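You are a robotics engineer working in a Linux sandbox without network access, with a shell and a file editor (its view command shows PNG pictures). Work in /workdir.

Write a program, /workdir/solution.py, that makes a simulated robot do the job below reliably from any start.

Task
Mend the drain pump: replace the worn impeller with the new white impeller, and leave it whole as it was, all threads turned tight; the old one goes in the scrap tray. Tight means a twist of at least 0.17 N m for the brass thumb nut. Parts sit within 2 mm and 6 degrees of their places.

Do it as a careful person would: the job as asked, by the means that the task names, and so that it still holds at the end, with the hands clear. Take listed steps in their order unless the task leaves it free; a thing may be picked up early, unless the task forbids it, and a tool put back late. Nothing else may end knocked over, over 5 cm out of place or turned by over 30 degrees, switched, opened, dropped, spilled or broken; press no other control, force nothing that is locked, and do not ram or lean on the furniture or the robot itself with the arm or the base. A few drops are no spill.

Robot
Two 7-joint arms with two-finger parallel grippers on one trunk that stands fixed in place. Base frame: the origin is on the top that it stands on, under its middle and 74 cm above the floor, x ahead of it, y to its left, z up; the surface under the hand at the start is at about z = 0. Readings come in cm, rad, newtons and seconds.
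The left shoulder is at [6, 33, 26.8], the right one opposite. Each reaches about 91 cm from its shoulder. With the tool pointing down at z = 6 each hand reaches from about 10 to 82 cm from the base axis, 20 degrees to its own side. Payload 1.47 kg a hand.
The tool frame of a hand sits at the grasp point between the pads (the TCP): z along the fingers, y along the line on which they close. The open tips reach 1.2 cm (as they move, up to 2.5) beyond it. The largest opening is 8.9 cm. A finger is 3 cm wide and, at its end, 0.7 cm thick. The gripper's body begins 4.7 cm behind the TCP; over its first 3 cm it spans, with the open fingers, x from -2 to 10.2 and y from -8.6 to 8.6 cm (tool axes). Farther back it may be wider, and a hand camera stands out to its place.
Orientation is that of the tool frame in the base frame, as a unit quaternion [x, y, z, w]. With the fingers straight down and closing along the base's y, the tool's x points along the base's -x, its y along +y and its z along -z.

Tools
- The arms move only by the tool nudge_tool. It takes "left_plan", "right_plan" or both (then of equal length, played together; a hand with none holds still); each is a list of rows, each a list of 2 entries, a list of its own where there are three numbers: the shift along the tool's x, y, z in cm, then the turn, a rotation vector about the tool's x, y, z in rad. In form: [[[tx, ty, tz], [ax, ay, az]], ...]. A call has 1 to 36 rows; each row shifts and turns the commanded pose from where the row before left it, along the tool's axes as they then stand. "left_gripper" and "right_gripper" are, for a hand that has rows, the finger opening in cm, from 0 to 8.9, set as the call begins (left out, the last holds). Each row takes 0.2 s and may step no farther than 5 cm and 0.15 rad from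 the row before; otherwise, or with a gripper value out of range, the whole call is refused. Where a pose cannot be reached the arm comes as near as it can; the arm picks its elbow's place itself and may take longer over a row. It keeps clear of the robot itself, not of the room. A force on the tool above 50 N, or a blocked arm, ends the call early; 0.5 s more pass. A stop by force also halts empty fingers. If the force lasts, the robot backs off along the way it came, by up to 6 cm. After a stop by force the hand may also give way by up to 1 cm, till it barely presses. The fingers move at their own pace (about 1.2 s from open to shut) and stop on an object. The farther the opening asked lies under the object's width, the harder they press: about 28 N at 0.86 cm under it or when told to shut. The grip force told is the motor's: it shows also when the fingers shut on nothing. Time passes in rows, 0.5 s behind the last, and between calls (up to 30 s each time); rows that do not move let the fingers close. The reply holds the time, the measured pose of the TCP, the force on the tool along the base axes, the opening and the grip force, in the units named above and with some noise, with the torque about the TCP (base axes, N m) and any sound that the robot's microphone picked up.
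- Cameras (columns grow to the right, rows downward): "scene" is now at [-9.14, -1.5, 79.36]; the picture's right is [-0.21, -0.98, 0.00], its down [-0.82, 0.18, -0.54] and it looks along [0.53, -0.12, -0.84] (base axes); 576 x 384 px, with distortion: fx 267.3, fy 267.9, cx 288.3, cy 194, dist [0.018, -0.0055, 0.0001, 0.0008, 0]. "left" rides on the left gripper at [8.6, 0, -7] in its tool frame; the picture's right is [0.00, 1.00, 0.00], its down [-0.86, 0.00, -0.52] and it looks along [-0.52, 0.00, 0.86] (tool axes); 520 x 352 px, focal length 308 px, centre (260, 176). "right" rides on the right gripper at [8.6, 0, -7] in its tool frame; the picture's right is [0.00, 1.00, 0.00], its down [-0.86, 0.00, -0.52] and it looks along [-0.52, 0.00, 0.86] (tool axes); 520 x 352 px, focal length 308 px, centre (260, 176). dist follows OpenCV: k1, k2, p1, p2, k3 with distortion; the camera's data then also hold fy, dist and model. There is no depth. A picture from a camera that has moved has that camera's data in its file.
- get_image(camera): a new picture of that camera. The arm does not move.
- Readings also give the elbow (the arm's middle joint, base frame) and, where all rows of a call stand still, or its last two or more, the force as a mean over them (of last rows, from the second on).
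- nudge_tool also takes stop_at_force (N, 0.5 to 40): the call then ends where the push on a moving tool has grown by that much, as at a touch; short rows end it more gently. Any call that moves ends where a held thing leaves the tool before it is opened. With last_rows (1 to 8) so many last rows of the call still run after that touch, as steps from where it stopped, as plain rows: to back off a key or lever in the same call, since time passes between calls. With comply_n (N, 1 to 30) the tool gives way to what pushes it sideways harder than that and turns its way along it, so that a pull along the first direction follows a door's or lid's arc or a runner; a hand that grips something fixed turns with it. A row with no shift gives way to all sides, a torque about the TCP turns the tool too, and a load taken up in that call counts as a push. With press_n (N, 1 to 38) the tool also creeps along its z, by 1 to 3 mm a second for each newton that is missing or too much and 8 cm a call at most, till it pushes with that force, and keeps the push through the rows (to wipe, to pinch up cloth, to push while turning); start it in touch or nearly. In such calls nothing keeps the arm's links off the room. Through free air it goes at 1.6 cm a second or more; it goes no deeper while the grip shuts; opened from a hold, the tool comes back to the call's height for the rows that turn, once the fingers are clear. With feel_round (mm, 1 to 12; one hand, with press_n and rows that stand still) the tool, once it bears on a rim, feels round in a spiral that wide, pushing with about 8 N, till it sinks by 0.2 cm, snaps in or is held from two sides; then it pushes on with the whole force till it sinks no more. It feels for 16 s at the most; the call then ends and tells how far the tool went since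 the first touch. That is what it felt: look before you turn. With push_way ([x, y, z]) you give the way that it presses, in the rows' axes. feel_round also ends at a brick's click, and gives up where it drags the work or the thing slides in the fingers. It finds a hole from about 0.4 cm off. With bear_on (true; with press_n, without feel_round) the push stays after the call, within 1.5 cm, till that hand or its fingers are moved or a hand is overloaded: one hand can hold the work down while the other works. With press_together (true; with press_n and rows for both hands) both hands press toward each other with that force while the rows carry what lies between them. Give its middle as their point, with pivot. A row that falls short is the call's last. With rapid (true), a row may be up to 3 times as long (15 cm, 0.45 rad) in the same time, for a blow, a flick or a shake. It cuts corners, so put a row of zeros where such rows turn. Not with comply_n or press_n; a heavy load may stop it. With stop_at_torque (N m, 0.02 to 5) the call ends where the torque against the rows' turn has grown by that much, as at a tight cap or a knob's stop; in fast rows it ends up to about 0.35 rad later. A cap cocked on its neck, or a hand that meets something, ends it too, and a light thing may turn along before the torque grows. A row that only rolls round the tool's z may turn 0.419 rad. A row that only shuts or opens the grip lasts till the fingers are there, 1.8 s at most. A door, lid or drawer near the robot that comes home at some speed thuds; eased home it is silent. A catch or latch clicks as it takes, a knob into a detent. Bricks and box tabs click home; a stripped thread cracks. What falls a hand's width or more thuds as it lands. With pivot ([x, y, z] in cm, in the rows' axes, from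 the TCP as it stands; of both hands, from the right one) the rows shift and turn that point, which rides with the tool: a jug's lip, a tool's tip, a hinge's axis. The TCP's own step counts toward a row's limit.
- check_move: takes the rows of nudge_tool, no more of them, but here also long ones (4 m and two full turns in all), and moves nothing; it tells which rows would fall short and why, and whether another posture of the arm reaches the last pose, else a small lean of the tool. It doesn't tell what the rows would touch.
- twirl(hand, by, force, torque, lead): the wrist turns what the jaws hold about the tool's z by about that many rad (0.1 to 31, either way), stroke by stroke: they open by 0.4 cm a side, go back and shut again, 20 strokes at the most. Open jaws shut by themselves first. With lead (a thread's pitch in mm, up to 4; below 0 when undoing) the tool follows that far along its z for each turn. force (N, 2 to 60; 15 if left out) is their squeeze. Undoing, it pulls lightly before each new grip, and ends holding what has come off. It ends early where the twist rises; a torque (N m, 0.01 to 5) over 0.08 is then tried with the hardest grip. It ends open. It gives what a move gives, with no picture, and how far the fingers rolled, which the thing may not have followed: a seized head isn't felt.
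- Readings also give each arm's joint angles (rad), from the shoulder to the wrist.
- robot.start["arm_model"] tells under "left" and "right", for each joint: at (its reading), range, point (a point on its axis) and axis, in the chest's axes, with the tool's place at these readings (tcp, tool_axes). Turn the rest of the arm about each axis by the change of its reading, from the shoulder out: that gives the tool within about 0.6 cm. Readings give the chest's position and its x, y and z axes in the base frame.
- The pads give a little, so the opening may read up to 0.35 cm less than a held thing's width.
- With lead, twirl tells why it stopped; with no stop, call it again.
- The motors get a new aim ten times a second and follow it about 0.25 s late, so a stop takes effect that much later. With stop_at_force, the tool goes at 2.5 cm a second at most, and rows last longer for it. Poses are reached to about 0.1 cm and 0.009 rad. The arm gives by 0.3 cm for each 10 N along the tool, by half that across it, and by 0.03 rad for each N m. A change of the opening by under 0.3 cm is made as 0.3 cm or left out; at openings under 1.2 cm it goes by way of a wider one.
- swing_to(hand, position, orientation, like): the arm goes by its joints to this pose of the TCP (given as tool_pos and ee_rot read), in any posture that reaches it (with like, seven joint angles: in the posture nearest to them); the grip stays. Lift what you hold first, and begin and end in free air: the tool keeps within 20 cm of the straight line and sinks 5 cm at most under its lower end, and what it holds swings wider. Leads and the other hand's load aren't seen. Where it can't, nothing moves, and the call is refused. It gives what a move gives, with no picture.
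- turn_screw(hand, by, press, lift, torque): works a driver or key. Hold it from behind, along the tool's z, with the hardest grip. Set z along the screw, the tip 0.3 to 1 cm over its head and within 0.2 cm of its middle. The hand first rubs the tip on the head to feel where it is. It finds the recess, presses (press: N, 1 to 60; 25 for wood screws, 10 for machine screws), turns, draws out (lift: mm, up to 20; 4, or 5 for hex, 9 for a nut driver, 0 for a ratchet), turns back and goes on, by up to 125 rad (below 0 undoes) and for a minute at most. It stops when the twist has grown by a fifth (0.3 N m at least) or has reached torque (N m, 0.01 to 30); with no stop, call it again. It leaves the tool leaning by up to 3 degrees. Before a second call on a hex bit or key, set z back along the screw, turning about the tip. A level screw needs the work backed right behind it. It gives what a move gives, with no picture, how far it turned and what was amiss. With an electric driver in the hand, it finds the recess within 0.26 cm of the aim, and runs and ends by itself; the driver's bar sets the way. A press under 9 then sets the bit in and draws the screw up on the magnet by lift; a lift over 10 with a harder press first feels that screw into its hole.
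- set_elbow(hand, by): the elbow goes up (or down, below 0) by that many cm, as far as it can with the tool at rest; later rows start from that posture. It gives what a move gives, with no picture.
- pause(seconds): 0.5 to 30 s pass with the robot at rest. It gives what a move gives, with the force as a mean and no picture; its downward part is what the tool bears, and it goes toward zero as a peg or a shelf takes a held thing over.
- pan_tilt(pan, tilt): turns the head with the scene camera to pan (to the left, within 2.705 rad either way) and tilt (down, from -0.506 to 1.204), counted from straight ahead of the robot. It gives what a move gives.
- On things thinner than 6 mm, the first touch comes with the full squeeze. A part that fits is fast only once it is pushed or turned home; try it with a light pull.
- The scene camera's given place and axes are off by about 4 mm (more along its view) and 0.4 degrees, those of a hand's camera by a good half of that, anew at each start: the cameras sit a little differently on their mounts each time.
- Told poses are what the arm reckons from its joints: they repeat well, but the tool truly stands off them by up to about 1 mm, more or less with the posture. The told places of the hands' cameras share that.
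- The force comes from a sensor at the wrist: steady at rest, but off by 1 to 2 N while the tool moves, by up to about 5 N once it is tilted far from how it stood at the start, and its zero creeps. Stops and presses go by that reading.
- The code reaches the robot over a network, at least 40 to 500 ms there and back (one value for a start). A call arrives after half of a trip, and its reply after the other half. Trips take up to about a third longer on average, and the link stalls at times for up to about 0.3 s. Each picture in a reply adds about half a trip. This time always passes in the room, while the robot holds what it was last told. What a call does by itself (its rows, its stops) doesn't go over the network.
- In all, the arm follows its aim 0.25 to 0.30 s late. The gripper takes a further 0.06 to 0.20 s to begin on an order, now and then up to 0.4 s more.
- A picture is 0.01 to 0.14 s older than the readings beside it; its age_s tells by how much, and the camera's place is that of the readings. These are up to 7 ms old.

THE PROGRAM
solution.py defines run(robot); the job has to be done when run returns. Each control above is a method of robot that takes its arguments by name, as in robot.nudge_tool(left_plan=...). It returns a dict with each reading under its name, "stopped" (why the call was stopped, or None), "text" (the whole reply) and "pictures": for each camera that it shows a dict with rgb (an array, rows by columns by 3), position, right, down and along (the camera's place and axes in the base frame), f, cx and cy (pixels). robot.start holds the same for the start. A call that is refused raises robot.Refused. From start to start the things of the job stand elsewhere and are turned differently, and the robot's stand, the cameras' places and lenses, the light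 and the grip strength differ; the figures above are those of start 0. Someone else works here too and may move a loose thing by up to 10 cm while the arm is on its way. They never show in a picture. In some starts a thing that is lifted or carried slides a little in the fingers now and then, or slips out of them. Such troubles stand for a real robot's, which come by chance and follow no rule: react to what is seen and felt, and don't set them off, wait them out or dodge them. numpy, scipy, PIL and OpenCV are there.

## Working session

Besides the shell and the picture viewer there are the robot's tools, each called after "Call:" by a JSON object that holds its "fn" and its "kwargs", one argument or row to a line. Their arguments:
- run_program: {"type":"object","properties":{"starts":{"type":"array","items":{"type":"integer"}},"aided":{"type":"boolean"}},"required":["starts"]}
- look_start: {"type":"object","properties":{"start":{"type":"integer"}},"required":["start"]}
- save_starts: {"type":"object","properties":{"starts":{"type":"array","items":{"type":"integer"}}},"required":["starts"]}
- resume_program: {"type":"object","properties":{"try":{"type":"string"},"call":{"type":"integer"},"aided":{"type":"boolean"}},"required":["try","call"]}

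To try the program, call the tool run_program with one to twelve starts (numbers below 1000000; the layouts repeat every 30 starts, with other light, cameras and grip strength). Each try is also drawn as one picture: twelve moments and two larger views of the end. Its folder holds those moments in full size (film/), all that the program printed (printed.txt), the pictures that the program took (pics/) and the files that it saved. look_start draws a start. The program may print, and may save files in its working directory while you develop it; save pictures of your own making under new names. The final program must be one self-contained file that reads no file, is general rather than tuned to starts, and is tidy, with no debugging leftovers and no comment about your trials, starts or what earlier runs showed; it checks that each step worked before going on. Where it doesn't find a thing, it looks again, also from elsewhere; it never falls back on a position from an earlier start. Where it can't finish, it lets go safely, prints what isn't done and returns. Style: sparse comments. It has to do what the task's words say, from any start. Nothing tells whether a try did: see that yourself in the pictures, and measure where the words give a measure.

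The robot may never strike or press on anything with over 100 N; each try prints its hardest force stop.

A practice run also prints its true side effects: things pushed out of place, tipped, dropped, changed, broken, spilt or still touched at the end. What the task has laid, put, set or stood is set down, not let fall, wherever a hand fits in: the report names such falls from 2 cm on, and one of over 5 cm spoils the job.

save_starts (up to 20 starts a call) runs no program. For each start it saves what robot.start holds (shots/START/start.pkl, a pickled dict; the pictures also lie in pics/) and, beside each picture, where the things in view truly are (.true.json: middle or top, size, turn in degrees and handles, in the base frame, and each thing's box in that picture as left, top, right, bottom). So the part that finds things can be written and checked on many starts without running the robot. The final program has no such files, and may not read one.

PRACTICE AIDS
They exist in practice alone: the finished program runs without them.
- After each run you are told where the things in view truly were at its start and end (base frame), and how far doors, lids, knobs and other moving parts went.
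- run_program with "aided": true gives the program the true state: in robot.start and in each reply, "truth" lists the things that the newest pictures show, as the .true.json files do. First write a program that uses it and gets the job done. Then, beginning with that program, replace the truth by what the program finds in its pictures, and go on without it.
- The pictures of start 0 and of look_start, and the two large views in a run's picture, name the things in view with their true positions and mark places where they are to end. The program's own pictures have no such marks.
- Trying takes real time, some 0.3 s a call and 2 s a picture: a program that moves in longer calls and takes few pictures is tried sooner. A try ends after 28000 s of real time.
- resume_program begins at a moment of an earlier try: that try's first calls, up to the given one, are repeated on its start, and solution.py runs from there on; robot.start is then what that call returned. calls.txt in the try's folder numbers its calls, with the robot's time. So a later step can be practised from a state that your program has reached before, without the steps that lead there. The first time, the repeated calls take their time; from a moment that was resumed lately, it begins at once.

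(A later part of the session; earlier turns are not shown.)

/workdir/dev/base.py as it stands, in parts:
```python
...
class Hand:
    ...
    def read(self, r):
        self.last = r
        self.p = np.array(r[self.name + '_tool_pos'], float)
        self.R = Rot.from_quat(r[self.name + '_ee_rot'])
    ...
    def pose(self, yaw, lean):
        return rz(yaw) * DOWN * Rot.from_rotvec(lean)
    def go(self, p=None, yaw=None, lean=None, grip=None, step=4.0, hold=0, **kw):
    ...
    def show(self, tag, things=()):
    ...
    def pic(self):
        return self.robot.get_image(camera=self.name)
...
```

View /workdir/runs/016_start1/film.png

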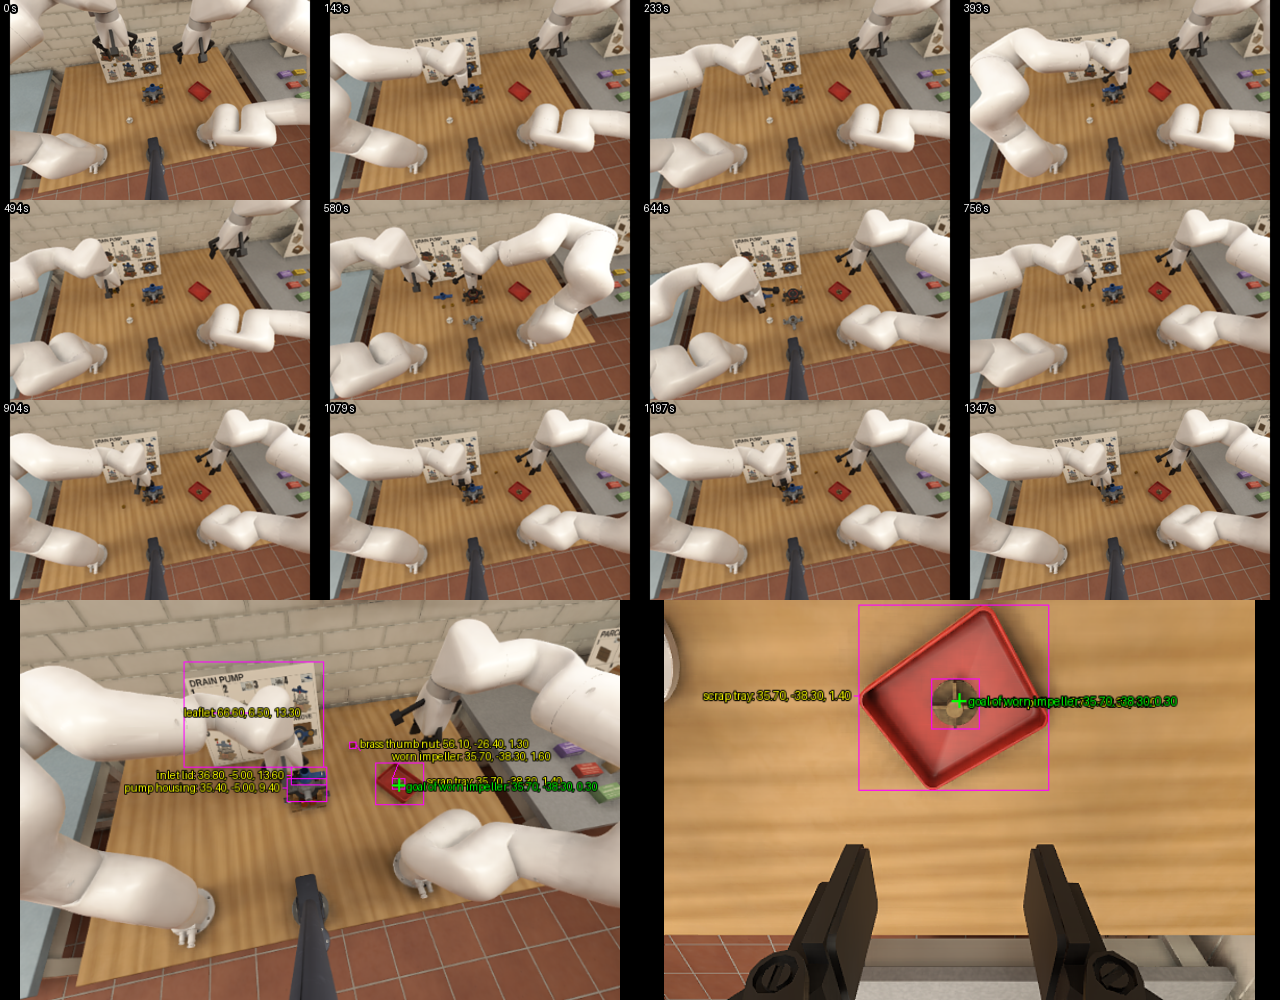

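```bash
cd /workdir; python3 - <<'EOF'
import pickle, numpy as np
from scipy.spatial.transform import Rotation as Rot
for h in ('left','right'):
  A=[]
  for s in range(30):
    st=pickle.load(open(f'shots/{s}/start.pkl','rb'))
    p=st['pictures'][h]; R=Rot.from_quat(st[h+'_ee_rot'])
    A.append([*R.inv().apply(p['position']-np.array(st[h+'_tool_pos'])),*R.inv().apply(p['along']),*R.inv().apply(p['right']),p['f'],p['cx'],p['cy']])
  A=np.array(A); print(np.round(A.mean(0),4)); print(np.round(A.std(0),4))
print([ (round(pickle.load(open(f'shots/{s}/start.pkl','rb'))['pictures']['scene']['f'])) for s in range(30)])
print(set(tuple(pickle.load(open(f'shots/{s}/start.pkl','rb'))['pictures'][h].keys()) for s in range(30) for h in ('left','right','scene')))
EOF
cat dev/base.py > solution.py; cat >> solution.py <<'EOF'

def run(robot):
    st = robot.start
    L = Hand(robot, 'left', st); R = Hand(robot, 'right', st)
    R.go([25, -62, 35], -1.57); R.show('R')
    L.go([38, 12, 25], 1.57)
    msgs = {}
    for x in range(66, 4, -5):
        line = ''
        for y in range(60, -50, -5):
            yaw = np.arctan2(y - 33, x - 6) + np.pi
            R0 = L.pose(L.yaw, [0, 0, 0]); R1 = L.pose(yaw, [0, 0, 0])
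            rows = [[R0.inv().apply(np.array([x, y, 22]) - L.cp).tolist(), [0, 0, -(yaw - L.yaw)]], [[0, 0, 19.4], [0, 0, 0]]]
            t = robot.check_move(left_plan=rows)['text']
            ok = t.startswith('every row')
            line += '.' if ok else ('1' if 'row 1' in t else '2')
            if not ok: msgs[t[:28]] = (x, y, t)
        print('%3d' % x, line)
    for m in list(msgs.values())[:4]: print(m)
    L.go([25, 62, 35], 1.57); L.show('L')
    r = robot.pan_tilt(pan=0, tilt=1.05); print(list(r['pictures']))
    robot.get_image(camera='scene')
EOF
```

```text
[ 8.5811e+00  4.1000e-03 -7.0518e+00 -5.1730e-01  4.0000e-04  8.5580e-01
  1.0000e-04  1.0000e+00 -3.0000e-04  3.0750e+02  2.6000e+02  1.7600e+02]
[0.0451 0.0476 0.0159 0.0009 0.0011 0.0005 0.0009 0.     0.0011 0.
 0.     0.    ]
[ 8.5813e+00  1.0900e-02 -7.0605e+00 -5.1750e-01  2.0000e-04  8.5570e-01
  2.0000e-04  1.0000e+00 -2.0000e-04  3.0750e+02  2.6000e+02  1.7600e+02]
[0.063  0.0682 0.0122 0.0008 0.0011 0.0005 0.0011 0.     0.001  0.
 0.     0.    ]
[267, 248, 283, 252, 224, 290, 231, 220, 239, 275, 216, 261, 246, 282, 287, 267, 224, 290, 296, 242, 233, 292, 274, 272, 216, 231, 237, 277, 221, 250]
{('position', 'right', 'down', 'along', 'f', 'cx', 'cy', 'fy', 'dist', 'model', 'age_s', 'rgb'), ('position', 'right', 'down', 'along', 'f', 'cx', 'cy', 'age_s', 'rgb')}
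```

Call:
{"fn": "run_program", "kwargs": {
  "starts": [2],
  "aided": true
}}

```text
start 2: the program ran to its end; ended at 38 s after 291 calls; force stops 0; side effects: none; picture: runs/017_start2/film.png
truly, at the start (base frame, cm): white impeller middle [22.6, 33.6, 1.2], turned 84.0 degrees; pump housing middle [30.3, -10.0, 9.4], turned -90.0 degrees; inlet lid middle [31.8, -10.0, 13.6], turned -90.0 degrees; brass thumb nut middle [31.8, -4.6, 13.5], turned -90.0 degrees; brass thumb nut middle [31.8, -15.4, 13.5], turned -90.0 degrees; scrap tray inside top [26.3, -41.7, 0.3], turned -70.0 degrees; leaflet middle [53.0, -0.5, 13.3], turned -86.0 degrees; scrap tray middle [26.3, -41.7, 1.4], turned -70.0 degrees
truly, at the end (base frame, cm): white impeller middle [22.6, 33.6, 1.2], turned 84.0 degrees; pump housing middle [30.3, -10.0, 9.4], turned -90.0 degrees; inlet lid middle [31.8, -10.0, 13.6], turned -90.0 degrees; brass thumb nut middle [31.8, -4.6, 13.5], turned -90.0 degrees; brass thumb nut middle [31.8, -15.4, 13.5], turned -90.0 degrees; scrap tray inside top [26.3, -41.7, 0.3], turned -70.0 degrees; scrap tray middle [26.3, -41.7, 1.4], turned -70.0 degrees
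R t 3.8 p [25.1, -61.91, 35.0] yaw -1.571 lean [0. 0.] F [-0.4, -0.1, -0.2] T [0.03, -0.05, 0.0] w 8.87 0.1 j7 -1.775
 66 .............111111111
 61 ..............11111111
 56 ................111111
 51 .................11111
 46 .................11111
 41 ..................1111
 36 ..................1111
 31 ...................111
 26 ...................111
 21 ....2222..........1111
 16 ...221122........11111
 11 ...2111122..2...111111
  6 ..21111122.222.1111111
(6, -45, 'left hand would fall short: row 1, 2 (row 1: the arm would meet the other arm; short by 22.6 cm and 0.0 rad; no clear posture reaches the last pose from here)')
L t 36.5 p [25.02, 62.06, 34.91] yaw 1.569 lean [0. 0.] F [0.2, 0.1, -0.2] T [-0.02, 0.04, -0.02] w 8.87 0.1 j7 -2.079
[]
```

```bash
cd /workdir; cat dev/base.py > solution.py; cat >> solution.py <<'EOF'

def run(robot):
    import pickle
    st = robot.start
    T = {t['name']: t for t in st['truth']}
    L = Hand(robot, 'left', st); R = Hand(robot, 'right', st)
    c = np.array(T['inlet lid']['centre']); c[2] = 0
    out = []
    for H, O in ((L, R), (R, L)):
        O.go([25, 62 * O.side, 35], 1.57 * O.side)
        H.go(c + [0, 0, 35], 0)
        for yaw, z, dx in ((0, 30, 0), (0, 21, 0), (0, 21, 3), (1.57, 21, 0), (3.14, 21, 0), (3.14, 30, 0), (4.7, 21, 0), (4.7, 26, -3), (1.57, 26, -3), (0, 21, 0)):
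            H.go(c + [dx, 0, z], yaw * H.side, [0, 0, 0])
            p = H.pic()['pictures'][H.name]
            out.append((H.name, {k: v for k, v in H.last.items() if k != 'pictures'}, p))
            print(H.name, np.round(H.R.inv().apply(p['position'] - H.p), 2), np.round(H.R.inv().apply(p['along']), 4), np.round(H.R.inv().apply(p['right']), 4))
        H.go(c + [0, 0, 35], 0)
    pickle.dump(out, open('cal.pkl', 'wb'))
EOF
```

```text
(no output)
```

Call:
{"fn": "run_program", "kwargs": {
  "starts": [2],
  "aided": true
}}

```text
start 2: the program ran to its end; ended at 68 s after 46 calls; force stops 0; side effects: none; picture: runs/018_start2/film.png
truly, at the start (base frame, cm): white impeller middle [22.6, 33.6, 1.2], turned 84.0 degrees; pump housing middle [30.3, -10.0, 9.4], turned -90.0 degrees; inlet lid middle [31.8, -10.0, 13.6], turned -90.0 degrees; brass thumb nut middle [31.8, -4.6, 13.5], turned -90.0 degrees; brass thumb nut middle [31.8, -15.4, 13.5], turned -90.0 degrees; scrap tray inside top [26.3, -41.7, 0.3], turned -70.0 degrees; leaflet middle [53.0, -0.5, 13.3], turned -86.0 degrees; scrap tray middle [26.3, -41.7, 1.4], turned -70.0 degrees
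truly, at the end (base frame, cm): white impeller middle [22.6, 33.6, 1.2], turned 84.0 degrees; pump housing middle [30.3, -10.0, 9.4], turned -90.0 degrees; inlet lid middle [31.8, -10.0, 13.6], turned -90.0 degrees; brass thumb nut middle [31.8, -4.6, 13.5], turned -90.0 degrees; brass thumb nut middle [31.8, -15.4, 13.5], turned -90.0 degrees; worn impeller middle [31.8, -10.0, 8.0], turned -90.0 degrees; scrap tray inside top [26.3, -41.7, 0.3], turned -70.0 degrees; leaflet middle [53.0, -0.5, 13.3], turned -86.0 degrees
left [ 8.62  0.02 -6.97] [-0.5177  0.0042  0.8556] [ 0.0025  1.     -0.0035]
left [ 8.66 -0.02 -7.02] [-0.5172  0.0023  0.8559] [ 0.0029  1.     -0.001 ]
left [ 8.62 -0.01 -7.06] [-0.5191  0.002   0.8547] [ 3.1e-03  1.0e+00 -4.0e-04]
left [ 8.56  0.05 -7.08] [-0.5171 -0.0009  0.856 ] [0.0017 1.     0.002 ]
left [ 8.51  0.02 -7.06] [-0.5157 -0.0017  0.8568] [1.e-04 1.e+00 2.e-03]
left [ 8.51  0.03 -7.1 ] [-5.150e-01  1.000e-04  8.571e-01] [0.0019 1.     0.001 ]
left [ 8.53 -0.08 -7.09] [-0.5156  0.0025  0.8569] [ 0.0011  1.     -0.0022]
left [ 8.55 -0.07 -7.1 ] [-0.5168  0.0028  0.8562] [ 0.0033  1.     -0.0013]
left [ 8.59  0.06 -7.04] [-0.5188  0.0013  0.8549] [ 1.2e-03  1.0e+00 -7.0e-04]
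left [ 8.61 -0.04 -7.05] [-0.5194  0.002   0.8546] [ 2.9e-03  1.0e+00 -7.0e-04]
right [ 8.69  0.03 -7.07] [-0.5185  0.0034  0.855 ] [ 0.002   1.     -0.0028]
right [ 8.67  0.03 -7.08] [-0.5194  0.0032  0.8546] [ 7.0e-04  1.0e+00 -3.3e-03]
right [ 8.67  0.03 -7.05] [-0.5192  0.0021  0.8547] [ 9.e-04  1.e+00 -2.e-03]
right [ 8.59 -0.1  -7.07] [-0.5162  0.0023  0.8564] [ 0.0015  1.     -0.0017]
right [ 8.45  0.01 -7.07] [-0.5152 -0.0017  0.8571] [-2.e-04  1.e+00  2.e-03]
right [ 8.48 -0.02 -7.06] [-0.5154 -0.      0.8569] [1.e-03 1.e+00 7.e-04]
right [ 8.56  0.1  -7.07] [-5.194e-01  5.000e-04  8.546e-01] [1.3e-03 1.0e+00 2.0e-04]
right [ 8.55  0.11 -7.07] [-5.180e-01  4.000e-04  8.554e-01] [0.0028 1.     0.0013]
right [ 8.56 -0.1  -7.07] [-0.5154  0.0024  0.8569] [ 0.0019  1.     -0.0016]
right [ 8.68  0.05 -7.05] [-0.5178  0.0012  0.8555] [ 9.e-04  1.e+00 -1.e-03]
```

```bash
cd /workdir; ls runs/018_start2; cat > dev/vis.py <<'EOF'
import numpy as np
import cv2
from scipy.spatial.transform import Rotation as Rot

X, Y, Z = np.eye(3)


def rot(v):
    return cv2.Rodrigues(np.asarray(v, float))[0]


def rotvec(R):
    return Rot.from_matrix(R).as_rotvec()


def wrap(a, period=2 * np.pi):
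    return (a + period / 2) % period - period / 2


def pose(p=(0, 0, 0), R=np.eye(3)):
    T = np.eye(4)
    T[:3, :3], T[:3, 3] = R, p
    return T


def upright(p, yaw):
    return pose(p, rot(Z * yaw))


def move(T, P):
    return np.asarray(P) @ T[:3, :3].T + T[:3, 3]


inv = np.linalg.inv


class Rod:
    """A solid cylinder from a to b."""

    def __init__(self, a, b, r, ends=(0, 1)):
        self.a, self.r, self.ends = np.array(a, float), r, ends
        self.h = np.linalg.norm(np.subtract(b, a))
        self.w = np.subtract(b, a) / self.h
        self.u = np.cross(Y, self.w)
        self.v = np.cross(self.w, self.u)
        self.corners = np.vstack([self.ring(r, h, 24)[0] for h in (0, self.h)])

    def ring(self, r, h, n):
        t = (np.arange(n)[:, None] + 0.5) * 2 * np.pi / n
        return (self.a + h * self.w + r * (np.cos(t) * self.u + np.sin(t) * self.v),
                np.cos(t) * self.v - np.sin(t) * self.u)

    def edges(self, eye, gap):
        n = max(10, int(2 * np.pi * self.r / gap))
        out = [self.ring(self.r, e * self.h, n) for e in self.ends]
        d = eye - self.a
        du, dv = d @ self.u, d @ self.v
        if np.hypot(du, dv) > 1.05 * self.r:
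            for side in (-1, 1):
                t = np.arctan2(dv, du) + side * np.arccos(self.r / np.hypot(du, dv))
                p = self.a + self.r * (np.cos(t) * self.u + np.sin(t) * self.v)
                out.append(line(p, p + self.h * self.w, gap))
        return out

    def span(self, P, D):
        B = np.c_[self.u, self.v, self.w]
        p, d = (P - self.a) @ B, D @ B
        a = (d[:, :2] ** 2).sum(1) + 1e-12
        b = (p[:, :2] * d[:, :2]).sum(1)
        root = np.sqrt(np.maximum(b * b - a * ((p[:, :2] ** 2).sum(1) - (self.r - SKIN) ** 2), 0))
        t = (np.array([[SKIN], [self.h - SKIN]]) - p[:, 2]) / (d[:, 2] + 1e-12)
        return np.maximum((-b - root) / a, t.min(0)), np.minimum((-b + root) / a, t.max(0))


class Box:
    """A solid box between two corners."""

    def __init__(self, lo, hi, drawn=True):
        self.lo, self.hi, self.drawn = np.minimum(lo, hi), np.maximum(lo, hi), drawn
        self.corners = np.array([np.where([i & 1, i & 2, i & 4], self.hi, self.lo) for i in range(8)])

    def edges(self, eye, gap):
        return [line(self.corners[i], self.corners[i | b], gap)
                for i in range(8) for b in (1, 2, 4) if self.drawn and not i & b]

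    def span(self, P, D):
        t = (np.array([self.lo + SKIN, self.hi - SKIN])[:, None] - P) / (D + 1e-12)
        return t.min(0).max(1), t.max(0).min(1)


SKIN = 0.01


def line(a, b, gap):
    length = np.linalg.norm(b - a)
    n = int(length / gap - 0.3)
    s = (np.arange(n)[:, None] + 1) / (n + 1)
    return a + s * (b - a), np.tile((b - a) / length, (n, 1))


def post(r, z0, z1, y=0.0, ends=(0, 1)):
    return Rod((0, y, z0), (0, y, z1), r, ends)


def slab(x, y, z0, z1):
    return Box((-x / 2, -y / 2, z0), (x / 2, y / 2, z1))


def ring(r, z, y=0.0):
    return post(r, z, z + 1, y).ring(r, 0, max(12, int(r * 24)))


def hidden(solids, P, eye):
    D = eye - P
    out = np.zeros(len(P), bool)
    for s in solids:
        t0, t1 = s.span(P, D)
        out |= np.minimum(t1, 1) > np.maximum(t0, 0) + 1e-5
    return out


class Shape:
    def __init__(self, solids, rings=(), gap=0.25):
        self.solids, self.rings, self.gap = solids, list(rings), gap
        self.corners = np.vstack([s.corners for s in solids])

    def edges(self, eye):
        parts = [e for s in self.solids for e in s.edges(eye, self.gap)] + self.rings
        P, D = (np.vstack(a) for a in zip(*parts))
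        seen = ~hidden(self.solids, P, eye)
        return P[seen], D[seen]


def tip(opening):
    return np.sqrt(5.5 ** 2 - (opening / 2 - 0.9) ** 2) - 2.98


def fingers(opening):
    out, end, w = [], tip(opening), opening / 2
    for s in (-1, 1):
        out += [Box((-1.6, s * (w - 0.03), end + 0.1), (1.6, s * (w + 0.85), end - 2.0)),
                Box((-1.6, s * (w - 0.03), end - 1.5), (1.6, s * (w + 1.5), end - 6.0)),
                Box((-1.7, s * (w + 0.2), end - 3.9), (2.1, s * (w + 2.6), end - 7.0)),
                Box((-1.7, s * (w + 0.2), end - 4.9), (2.1, s * (w + 5.0), end - 8.0))]
    return out


class View:
    """A picture with its camera; a hand's view also knows the tool and the fingers."""

    def __init__(self, pic, camera=None, tool=None, opening=None):
        self.rgb = np.asarray(pic['rgb'], np.float32)
        self.f = np.array([pic['f'], pic.get('fy', pic['f'])])
        self.c = np.array([pic['cx'], pic['cy']]) - 0.5
        self.k = pic.get('dist', [0, 0])[:2]
        told = pose(pic['position'], np.c_[pic['right'], pic['down'], pic['along']])
        self.camera = told if camera is None else camera
        self.tool, self.opening = tool, opening
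        self.tone = cv2.GaussianBlur(np.log(self.rgb + 25), (0, 0), 0.7)

    def project(self, P):
        q = move(inv(self.camera), P)
        n = q[..., :2] / np.maximum(q[..., 2:], 0.5)
        r2 = np.minimum((n * n).sum(-1, keepdims=True), 3)
        return self.c + self.f * n * (1 + r2 * (self.k[0] + r2 * self.k[1]))

    def ground(self, uv, z=0.0):
        d = (np.asarray(uv) - self.c) / self.f
        r2 = (d * d).sum(-1, keepdims=True)
        d = d / (1 + r2 * (self.k[0] + r2 * self.k[1]))
        d = np.concatenate([d, np.ones_like(r2)], -1) @ self.camera[:3, :3].T
        eye = self.camera[:3, 3]
        return eye + d * (z - eye[2]) / np.minimum(d[..., 2:], -1e-3)

    def inside(self, uv, margin=3):
        return ((uv > margin) & (uv < np.array(self.rgb.shape[1::-1]) - 1 - margin)).all(-1)

    def blocked(self, P, others=()):
        eye, out = self.camera[:3, 3], np.zeros(len(P), bool)
        screens = [(s.solids, T) for s, T in others]
        if self.tool is not None:
            screens.append((fingers(self.opening), self.tool))
        for solids, T in screens:
            out |= hidden(solids, move(inv(T), P), move(inv(T), eye))
        return out

    def outline(self, shape, T, others=()):
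        """The shape's visible edge points, with their pixels and the normals there."""
        P, D = shape.edges(move(inv(T), self.camera[:3, 3]))
        W = move(T, P)
        uv = self.project(W)
        t = self.project(move(T, P + 0.01 * D)) - uv
        size = np.linalg.norm(t, axis=1)
        keep = self.inside(uv) & ~self.blocked(W, others) & (size > 0.03)
        return P[keep], uv[keep], (t[keep] / size[keep, None])[:, ::-1] * [1, -1]

    def contrast(self, uv, n, offsets):
        q = (uv[:, None] + offsets[:, None] * n[:, None]).astype(np.float32)
        t = (n[:, None, ::-1] * [1, -1]).astype(np.float32)
        return sum(cv2.remap(self.tone, q + s * t, None, cv2.INTER_LINEAR, borderMode=cv2.BORDER_REPLICATE)
                   for s in (-1, 0, 1)) / 3

    def find_edges(self, uv, n, reach):
        """How far along each normal the likeliest edge lies, and how strong it is."""
        s = np.arange(-reach - 1.5, reach + 1.6, 0.5)
        c = self.contrast(uv, n, s)
        g = np.linalg.norm(c[:, 2:] - c[:, :-2], axis=2)
        s, mid = s[2:-2], g[:, 1:-1]
        peak = (mid >= g[:, :-2]) & (mid > g[:, 2:])
        merit = peak * mid / (mid + 0.08) * np.exp(-(s / reach) ** 2)
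        i, k = merit.argmax(1), np.arange(len(uv))
        a, b, c = g[k, i], g[k, i + 1], g[k, i + 2]
        shift = np.clip(0.25 * (a - c) / np.minimum(a - 2 * b + c, -1e-6), -0.25, 0.25)
        return s[i] + shift, b * peak[k, i]


def adjust(scene, prior, reaches=(6, 4, 3, 2, 1.5, 1.5)):
    """Fit the numbers x of scene(x), a list of (view, shape, pose, others), to the pictures' edges."""
    prior = np.asarray(prior, float)
    x = np.zeros(len(prior))
    for reach in reaches:
        marks = []
        for view, shape, T, others in scene(x):
            P, uv, n = view.outline(shape, T, others)
            d, g = view.find_edges(uv, n, reach) if len(P) else (np.zeros(0), np.zeros(0))
            marks.append((P, uv + d[:, None] * n, n, g))

        def miss(x):
            return np.concatenate([((view.project(move(T, P)) - uv) * n).sum(1)
                                   for (view, _, T, _), (P, uv, n, _) in zip(scene(x), marks)])

        g = np.concatenate([m[3] for m in marks])
        r0 = miss(x)
        J = np.array([(miss(x + e * 1e-4) - r0) * 1e4 for e in np.eye(len(x))]).T
        step = np.zeros(len(x))
        for _ in range(5):
            r = r0 + J @ step
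            w = g * g / (g * g + 0.06 ** 2) / (1 + (r / (0.3 * reach)) ** 2) ** 2
            step = -np.linalg.solve(J.T @ (w[:, None] * J) + np.diag(prior ** -2), J.T @ (w * r0) + x * prior ** -2)
        x = x + step
    match = g * g / (g * g + 0.05 ** 2) * np.exp(-(r / 0.9) ** 2)
    return x, match.sum() / (len(match) + 5)
EOF
cat > dev/shapes.py <<'EOF'
from vis import *
D = dict(nr=1.25, nb=0.6, nz=0.4, nt=1.5, nh=0.3,
 lr0=1.75, lz0=0.6, lz1=1.4, lr=2.4, lw=2.4, ll=13.0, sr=1.4, br=1.5, bz0=3.7, bz1=4.2, st=4.4, sb=1.1, lh=0.38,
 hr=2.8, hz=2.9, nk=2.2, ht=5.2, hb=1.8, hw=2.2, hl=13.0, hbz=0.6, vr=0.75, vb=0.35, orr=1.0, oz=1.5, ox=5.9, obr=1.1, ob0=5.1,
 ir=2.1, iz=0.2, ih=0.75, it=2.3, vt=0.26, vz=1.6, vl=4.2,
 pr=4.4, pz0=6.2, pz=6.8, ew=3.0, el=13.4, r0=2.65, r1=3.0, tr=0.28, tz=14.1, S=5.4, ar=0.3, az=8.5)
def shapes(d):
    class o: pass
    o.__dict__; v = type('v', (), d)
    S = v.S
    return dict(
     nut=Shape([post(v.nb, 0, v.nz, ends=(0,)), post(v.nr, v.nz, v.nt)], [ring(v.nh, v.nt)], 0.15),
     lid=Shape([post(v.lr0, 0, v.lz0, ends=(0,)), post(v.lr, v.lz0, v.lz1), slab(v.lw, v.ll, v.lz0, v.lz1), post(v.sr, v.lz1, v.st), post(v.br, v.bz0, v.bz1, ends=())],
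               [ring(v.sb, v.st), ring(v.lh, v.lz1, S), ring(v.lh, v.lz1, -S)]),
     housing=Shape([post(v.hr, 0, v.hz), post(v.nk, v.hz, v.ht), slab(v.hw, v.hl, 0, v.hbz), post(v.vr, v.hbz, v.ht, S), post(v.vr, v.hbz, v.ht, -S),
                    Rod((-2, 0, v.oz), (-v.ox, 0, v.oz), v.orr, (1,)), Rod((-v.ob0, 0, v.oz), (-v.ox + 0.2, 0, v.oz), v.obr, ())],
                   [ring(v.hb, v.ht), ring(v.vb, v.ht, S), ring(v.vb, v.ht, -S)]),
     impeller=Shape([post(v.ir, 0, v.iz), post(v.ih, v.iz, v.it), slab(v.vt, v.vl, v.iz, v.vz), slab(v.vl, v.vt, v.iz, v.vz)], [], 0.15),
     base=Shape([post(v.pr, v.pz0, v.pz), slab(v.ew, v.el, v.pz0, v.pz), post(v.tr, v.pz, v.tz, S, (1,)), post(v.tr, v.pz, v.tz, -S, (1,)), post(v.ar, v.pz, v.az, 0, (1,))], [ring(v.r0, v.pz), ring(v.r1, v.pz)]))
def draw(view, items, box=None, sc=3):
    im = cv2.resize(view.rgb.astype(np.uint8), None, fx=sc, fy=sc, interpolation=cv2.INTER_CUBIC)
    U = []
    for k, (s, T) in enumerate(items):
        P, uv, n = view.outline(s, T, [it for j, it in enumerate(items) if j != k]); U.append(uv)
        for u in uv: cv2.circle(im, tuple(np.round((u + 0.5) * sc - 0.5).astype(int)), 1, (0, 255, 0), -1)
    U = np.vstack(U)
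    if box and len(U):
        c = ((U.min(0) + U.max(0)) / 2 * sc)
        im = cv2.getRectSubPix(im, box, tuple(map(float, c)))
    return im
def save(path, ims, cols):
    h = max(i.shape[0] for i in ims); w = max(i.shape[1] for i in ims)
    M = np.zeros((h * ((len(ims) + cols - 1) // cols), w * cols, 3), np.uint8)
    for k, i in enumerate(ims): M[k // cols * h:][:i.shape[0], k % cols * w:][:, :i.shape[1]] = i
    cv2.imwrite(path, M[..., ::-1])
def load(path, opening=None):
    import json
    p = json.load(open(path + '.json')); p['rgb'] = cv2.imread(path + '.png')[..., ::-1]
    v = View(p)
    if opening is not None:
        v.tool = v.camera @ inv(MOUNT); v.opening = opening
    return v
a = np.array([-0.5173, 0, 0.8558])
MOUNT = pose((8.58, 0, -7.055), np.c_[Y, np.cross(a, Y), a])
EOF
cat > dev/t1.py <<'EOF'
import sys; sys.path.insert(0,'dev')
from shapes import *
import time
S=shapes(D)
c=np.array([36.8,-5,0])
def pump(S): return [(S['base'],pose(c)),(S['housing'],pose(c+[0,0,6.8])),(S['lid'],pose(c+[0,0,11.4])),(S['nut'],pose(c+[0,5.4,12.8])),(S['nut'],pose(c+[0,-5.4,12.8]))]
V=[load(f'runs/005_start1/pics/{n}_left',8.88) for n in ('003','006','008','010','013','015')]
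W=[load(f'runs/005_start1/pics/{n}_left',8.88) for n in ('022','024','026')]
told=[v.camera for v in V+W]
def scene(x):
    out=[]
    for v,t in zip(V+W,told): v.camera=t@pose(x[:3],rot(x[3:6]))
    it=[(s,pose(x[6:9])@T) for s,T in pump(S)]
    for v in V:
        for k,(s,T) in enumerate(it): out.append((v,s,T,it[:k]+it[k+1:]))
    for v in W: out.append((v,S['impeller'],upright((23.6+x[9],12.8+x[10],x[8]),np.radians(99)+x[11]),[]))
    return out
t=time.time()
x,q=adjust(scene,[.3]*3+[.005]*3+[.1]*3+[.1,.1,.1]); print(np.round(x,3),q,time.time()-t)
scene(x)
it=[(s,pose(x[6:9])@T) for s,T in pump(S)]
save('v/a.png',[draw(v,it,(700,620)) for v in V[:5]]+[draw(W[2],[(S['impeller'],upright((23.6+x[9],12.8+x[10],x[8]),np.radians(99)+x[11]))],(700,620),6)],3)
EOF
python3 dev/t1.py
```

```text
cal.pkl
calls.txt
film
film.png
pics
printed.txt
solution.py
[ 0.222  0.099 -0.21  -0.001  0.    -0.002  0.029 -0.019  0.007  0.017
 -0.066  0.01 ] 0.48469259523443214 0.6452372074127197
```

View /workdir/v/a.png

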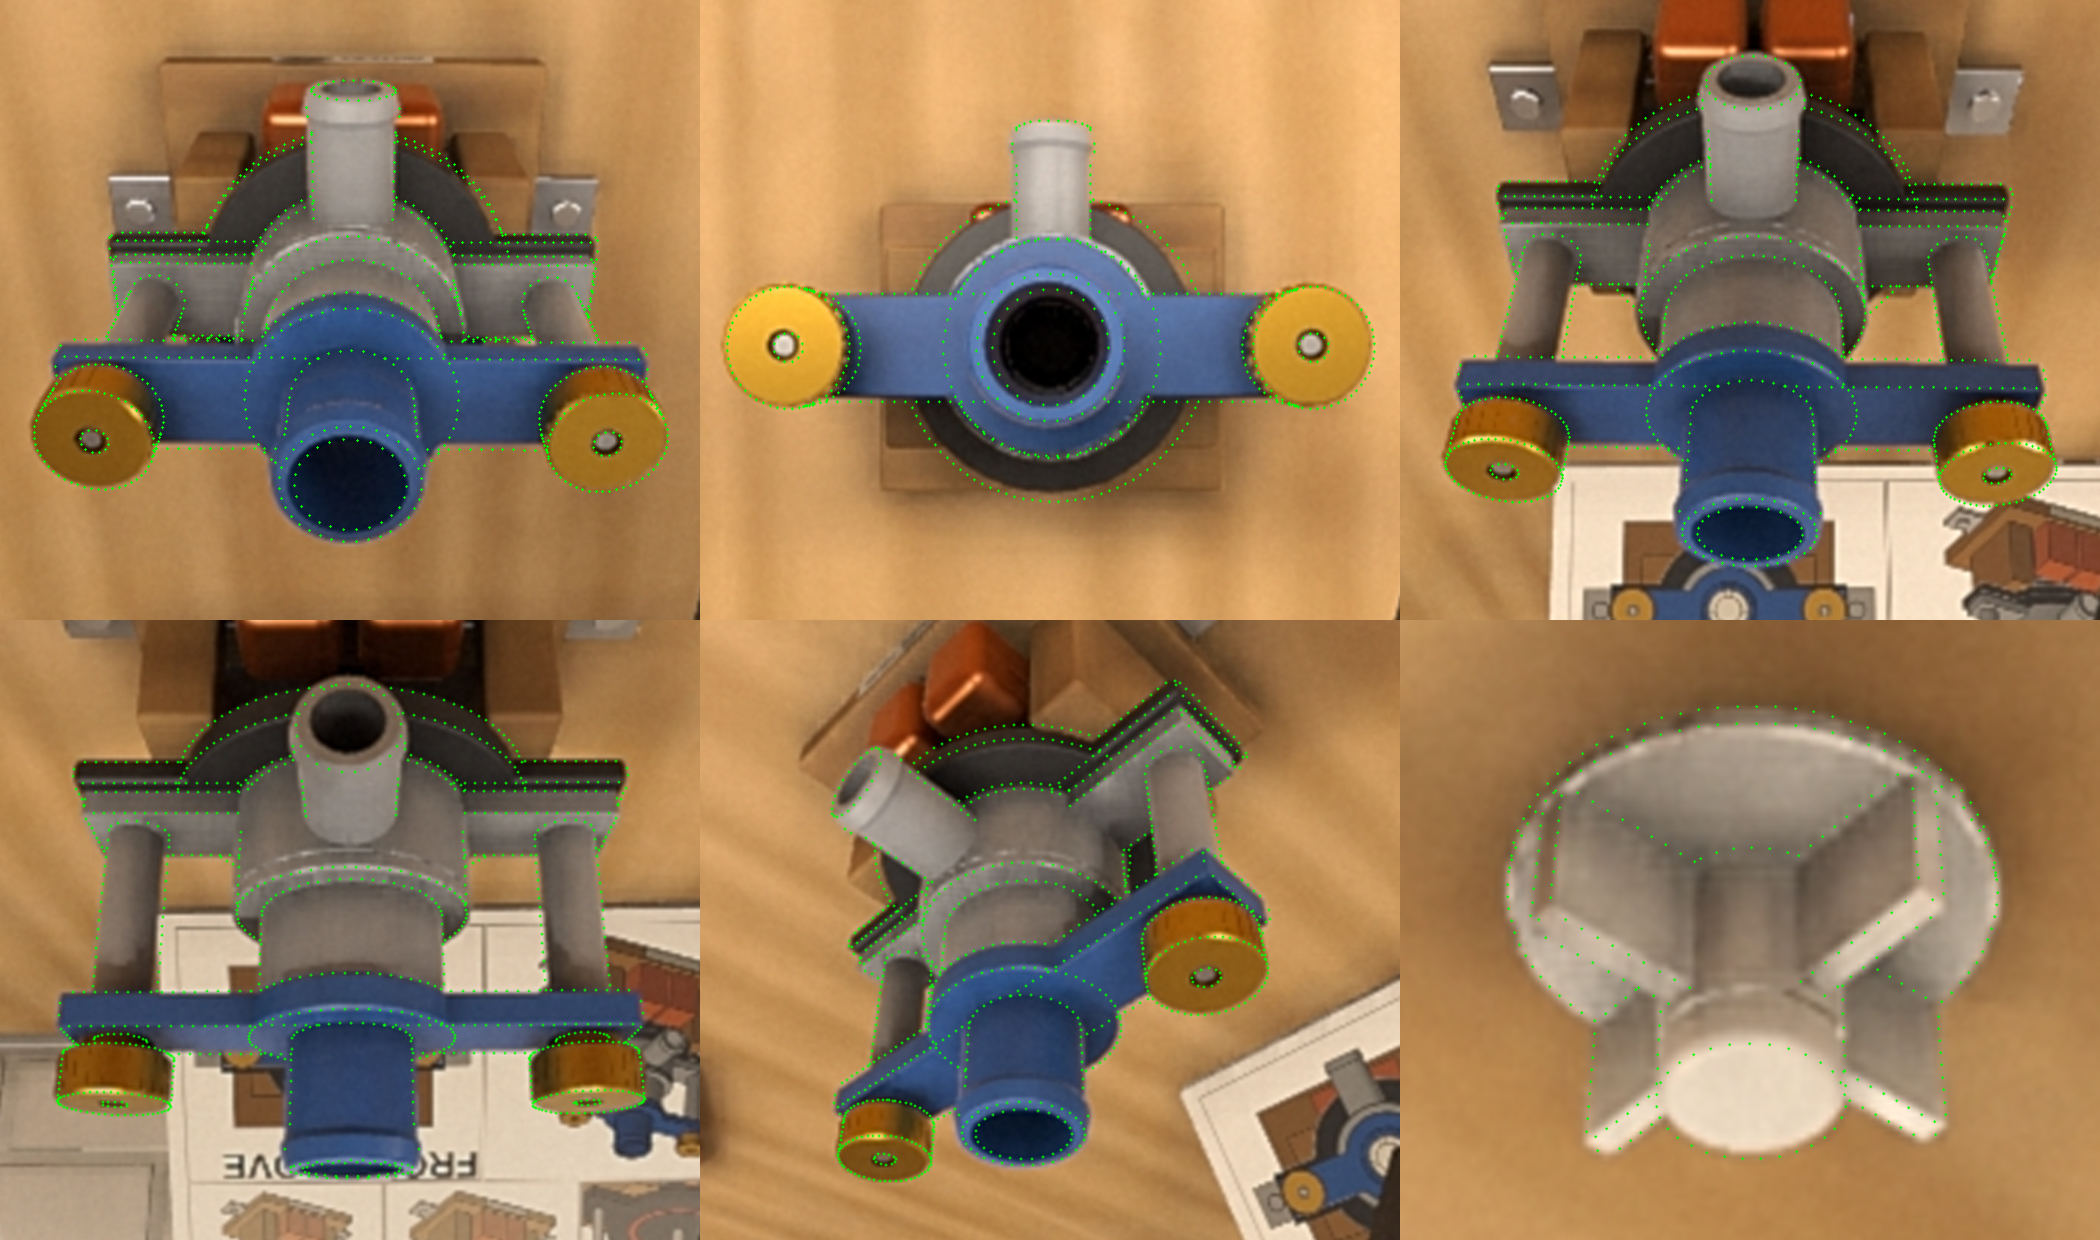

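```bash
cd /workdir; python3 - <<'EOF'
s=open('dev/vis.py').read()
s=s.replace('''        parts = [e for s in self.solids for e in s.edges(eye, self.gap)] + self.rings
        P, D = (np.vstack(a) for a in zip(*parts))
        seen = ~hidden(self.solids, P, eye)
        return P[seen], D[seen]
''','''        P, D, owner = self.samples(eye)
        seen = ~hidden(self.solids, P, eye)
        for k, s in enumerate(self.solids):
            seen &= ~(s.holds(P) & (owner != k) & (owner >= 0))
        return P[seen], D[seen]

    def samples(self, eye):
        parts = [(*e, np.full(len(e[0]), k)) for k, s in enumerate(self.solids) for e in s.edges(eye, self.gap)]
        parts += [(*e, np.full(len(e[0]), -1)) for e in self.rings]
        return [np.concatenate(a) for a in zip(*parts)]
''')
s=s.replace('''    def span(self, P, D):
        B = np.c_''','''    def holds(self, P):
        q = (P - self.a) @ np.c_[self.u, self.v, self.w]
        return (np.hypot(q[:, 0], q[:, 1]) < self.r + SKIN) & (abs(q[:, 2] - self.h / 2) < self.h / 2 + SKIN)

    def span(self, P, D):
        B = np.c_''')
s=s.replace('''    def span(self, P, D):
        t = (np.array([self.lo''','''    def holds(self, P):
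        return ((P > self.lo - SKIN) & (P < self.hi + SKIN)).all(1)

    def span(self, P, D):
        t = (np.array([self.lo''')
s=s.replace("cv2.GaussianBlur(np.log(self.rgb + 25), (0, 0), 0.7)","cv2.GaussianBlur(self.rgb, (0, 0), 0.7)")
s=s.replace('''        merit = peak * mid / (mid + 0.08) * np.exp(-(s / reach) ** 2)
''','''        strength = peak * mid / (c[:, 2:-2].mean(2) + 30)
        merit = strength / (strength + 0.08) * np.exp(-(s / reach) ** 2)
''')
s=s.replace("return s[i] + shift, b * peak[k, i]","return s[i] + shift, strength[k, i]")
open('dev/vis.py','w').write(s)
EOF
ls runs/009_start1/pics/*left.png runs/012_start1/pics/*left.png runs/013_start1/pics/*left.png runs/014_start1/pics/*left.png | sed 's/.*runs.//; s/_start1.pics//; s/_left.png//' | tr '\n' ' '
cat > dev/t2.py <<'EOF'
import sys; sys.path.insert(0,'dev')
from shapes import *
c=np.array([36.8,-5,0])
# poses: name -> (p, yaw, free dofs)
PO=dict(base=(c,0,'xyw'),hous=(c+[0,0,6.8],0,'xyw'),lid=(c+[0,0,11.4],0,'xyw'),n1=(c+[0,5.4,12.8],0,'xy'),n2=(c+[0,-5.4,12.8],0,'xy'),
 imp=((23.6,12.8,0),np.radians(99),'xyw'),old=(c+[0,0,6.8],0,'xyw'),lidT=((41.9,15.9,0),np.radians(-4),'xyw'),housT=((20.05,-2,0),0,'xyw'),nT1=((34,10,0),0,'xy'),nT2=((33.9,16,0),0,'xy'),
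 lidH=(c+[0,0,15.7],0,'xyzuvw'),housH=(c+[0,0,16.1],0,'xyzuvw'),impG=((23.55,12.8,0),np.radians(99),'xyw'),new=(c+[0,0,6.8],0,'xyw'))
K=dict(base='base',hous='housing',lid='lid',n1='nut',n2='nut',imp='impeller',old='impeller',lidT='lid',housT='housing',nT1='nut',nT2='nut',lidH='lid',housH='housing',impG='impeller',new='impeller')
full=['base','hous','lid','n1','n2']
L=[(f'005_start1/pics/{n}',8.88,full) for n in ('003','006','008','010','013','015','018')]+[(f'005_start1/pics/{n}',8.88,['imp']) for n in ('022','024','026')]
L+=[('009_start1/pics/041',4.6,['base','hous','lid','nT1','nT2']),('009_start1/pics/044',3.0,['base','hous','lid']),('009_start1/pics/046',3.0,['base','hous','lidH']),('009_start1/pics/053',4.6,['lidT']),('009_start1/pics/056',5.6,['base','hous','lidT','nT1']),('009_start1/pics/061',4.4,['base','housH']),('009_start1/pics/066',5.6,['housT','imp'])]
L+=[(f'012_start1/pics/{n}',5.6,['base','nT1','lidT','housT']) for n in ('117','119','121','123','125')]+[('012_start1/pics/130',5.4,['imp','nT1']),('012_start1/pics/133',4.2,['impG'])]
L+=[('006_start1/pics/034',3.6,full),('006_start1/pics/040',3.6,full)]
V=[load('runs/'+p+'_left',w) for p,w,_ in L]; told=[v.camera for v in V]
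names=[('cam',i) for i in range(6)]+[(k,a) for k in PO for a in PO[k][2]]+[('d',k) for k in D]+[('v%d'%j,i) for j in range(len(V)) for i in range(3)]
prior=np.array([.3]*3+[.005]*3+[{'x':.1,'y':.1,'z':.1,'u':.03,'v':.03,'w':.03}[a] for k in PO for a in PO[k][2]]+[0.001 if k in('S','pz') else 0.1 for k in D]+[0.01]*(3*len(V)))
def build(x):
    g=dict(zip(names,x))
    S=shapes({k:D[k]+g['d',k] for k in D})
    T={k:pose(np.array(p)+[g.get((k,a),0) for a in 'xyz'],rot([g.get((k,'u'),0),g.get((k,'v'),0),0])@rot(Z*(y+g.get((k,'w'),0)))) for k,(p,y,_) in PO.items()}
    for j,(v,t) in enumerate(zip(V,told)): v.camera=pose([g['v%d'%j,i] for i in range(3)])@t@pose(x[:3],rot(x[3:6]))
    return S,T
x=np.zeros(len(names)); x[:3]=[.22,.1,-.21]
for reach in (4,3,2,2,1.5,1.5,1.5):
    S,T=build(x); marks=[]
    for v,(_,_,ks) in zip(V,L):
        for k in ks:
            s=S[K[k]]; eye=move(inv(T[k]),v.camera[:3,3])
            P,uv,n=v.outline(s,T[k],[(S[K[o]],T[o]) for o in ks if o!=k])
            if not len(P): continue
            A=s.samples(eye)[0]; idx=np.argmin(((P[:,None]-A[None])**2).sum(2),1)
            d,g=v.find_edges(uv,n,reach); marks.append((v,k,eye,idx,uv+d[:,None]*n,n,g,len(A)))
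    def miss(x):
        S,T=build(x); out=[]
        for v,k,eye,idx,uv,n,g,N in marks:
            A=S[K[k]].samples(eye)[0]
            out.append(((v.project(move(T[k],A[idx]))-uv)*n).sum(1) if len(A)==N else np.full(len(idx),np.nan))
        return np.concatenate(out)
    r0=miss(x); J=np.nan_to_num(np.array([(miss(x+e*1e-5)-r0)*1e5 for e in np.eye(len(x))]).T); J[abs(J)>3000]=0
    g=np.concatenate([m[6] for m in marks]); step=np.zeros(len(x))
    for _ in range(6):
        r=r0+J@step; w=g*g/(g*g+.06**2)/(1+(r/(.3*reach))**2)**2
        step=-np.linalg.solve(J.T@(w[:,None]*J)+np.diag(prior**-2.),J.T@(w*r0)+x*prior**-2.)
    x=x+step; print(reach,np.mean(g*g/(g*g+.05**2)*np.exp(-(r/.9)**2)))
g=dict(zip(names,x))
print('cam',np.round(x[:6],4))
print({k:round(float(D[k]+g['d',k]),3) for k in D})
print({k:[round(float(g[k,a]),3) for a in PO[k][2]] for k in PO})
S,T=build(x)
save('v/a.png',[draw(V[j],[(S[K[k]],T[k]) for k in ks],(700,620),sc) for j,ks,sc in ((9,['imp'],6),(12,['lidH'],2),(15,['housH'],2),(18,['base'],2),(23,['impG'],5),(25,['n1'],6))],3)
EOF
time python3 dev/t2.py
```

```text
009/000 009/041 009/044 009/046 009/053 009/056 009/059 009/061 009/068 009/071 009/073 009/075 012/117 012/119 012/121 012/123 012/125 012/130 012/133 013/139 013/157 013/164 013/176 013/183 014/207 014/209 014/211 014/217 014/226 014/228 014/230 014/236 Traceback (most recent call last):
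  File "/workdir/dev/t2.py", line 14, in <module>
    V=[load('runs/'+p+'_left',w) for p,w,_ in L]; told=[v.camera for v in V]
       ~~~~^^^^^^^^^^^^^^^^^^^^^
  File "/workdir/dev/shapes.py", line 38, in load
    p = json.load(open(path + '.json')); p['rgb'] = cv2.imread(path + '.png')[..., ::-1]
                  ~~~~^^^^^^^^^^^^^^^^
FileNotFoundError: [Errno 2] No such file or directory: 'runs/009_start1/pics/066_left.json'

real	0m0.622s
user	0m0.689s
sys	0m0.105s
```

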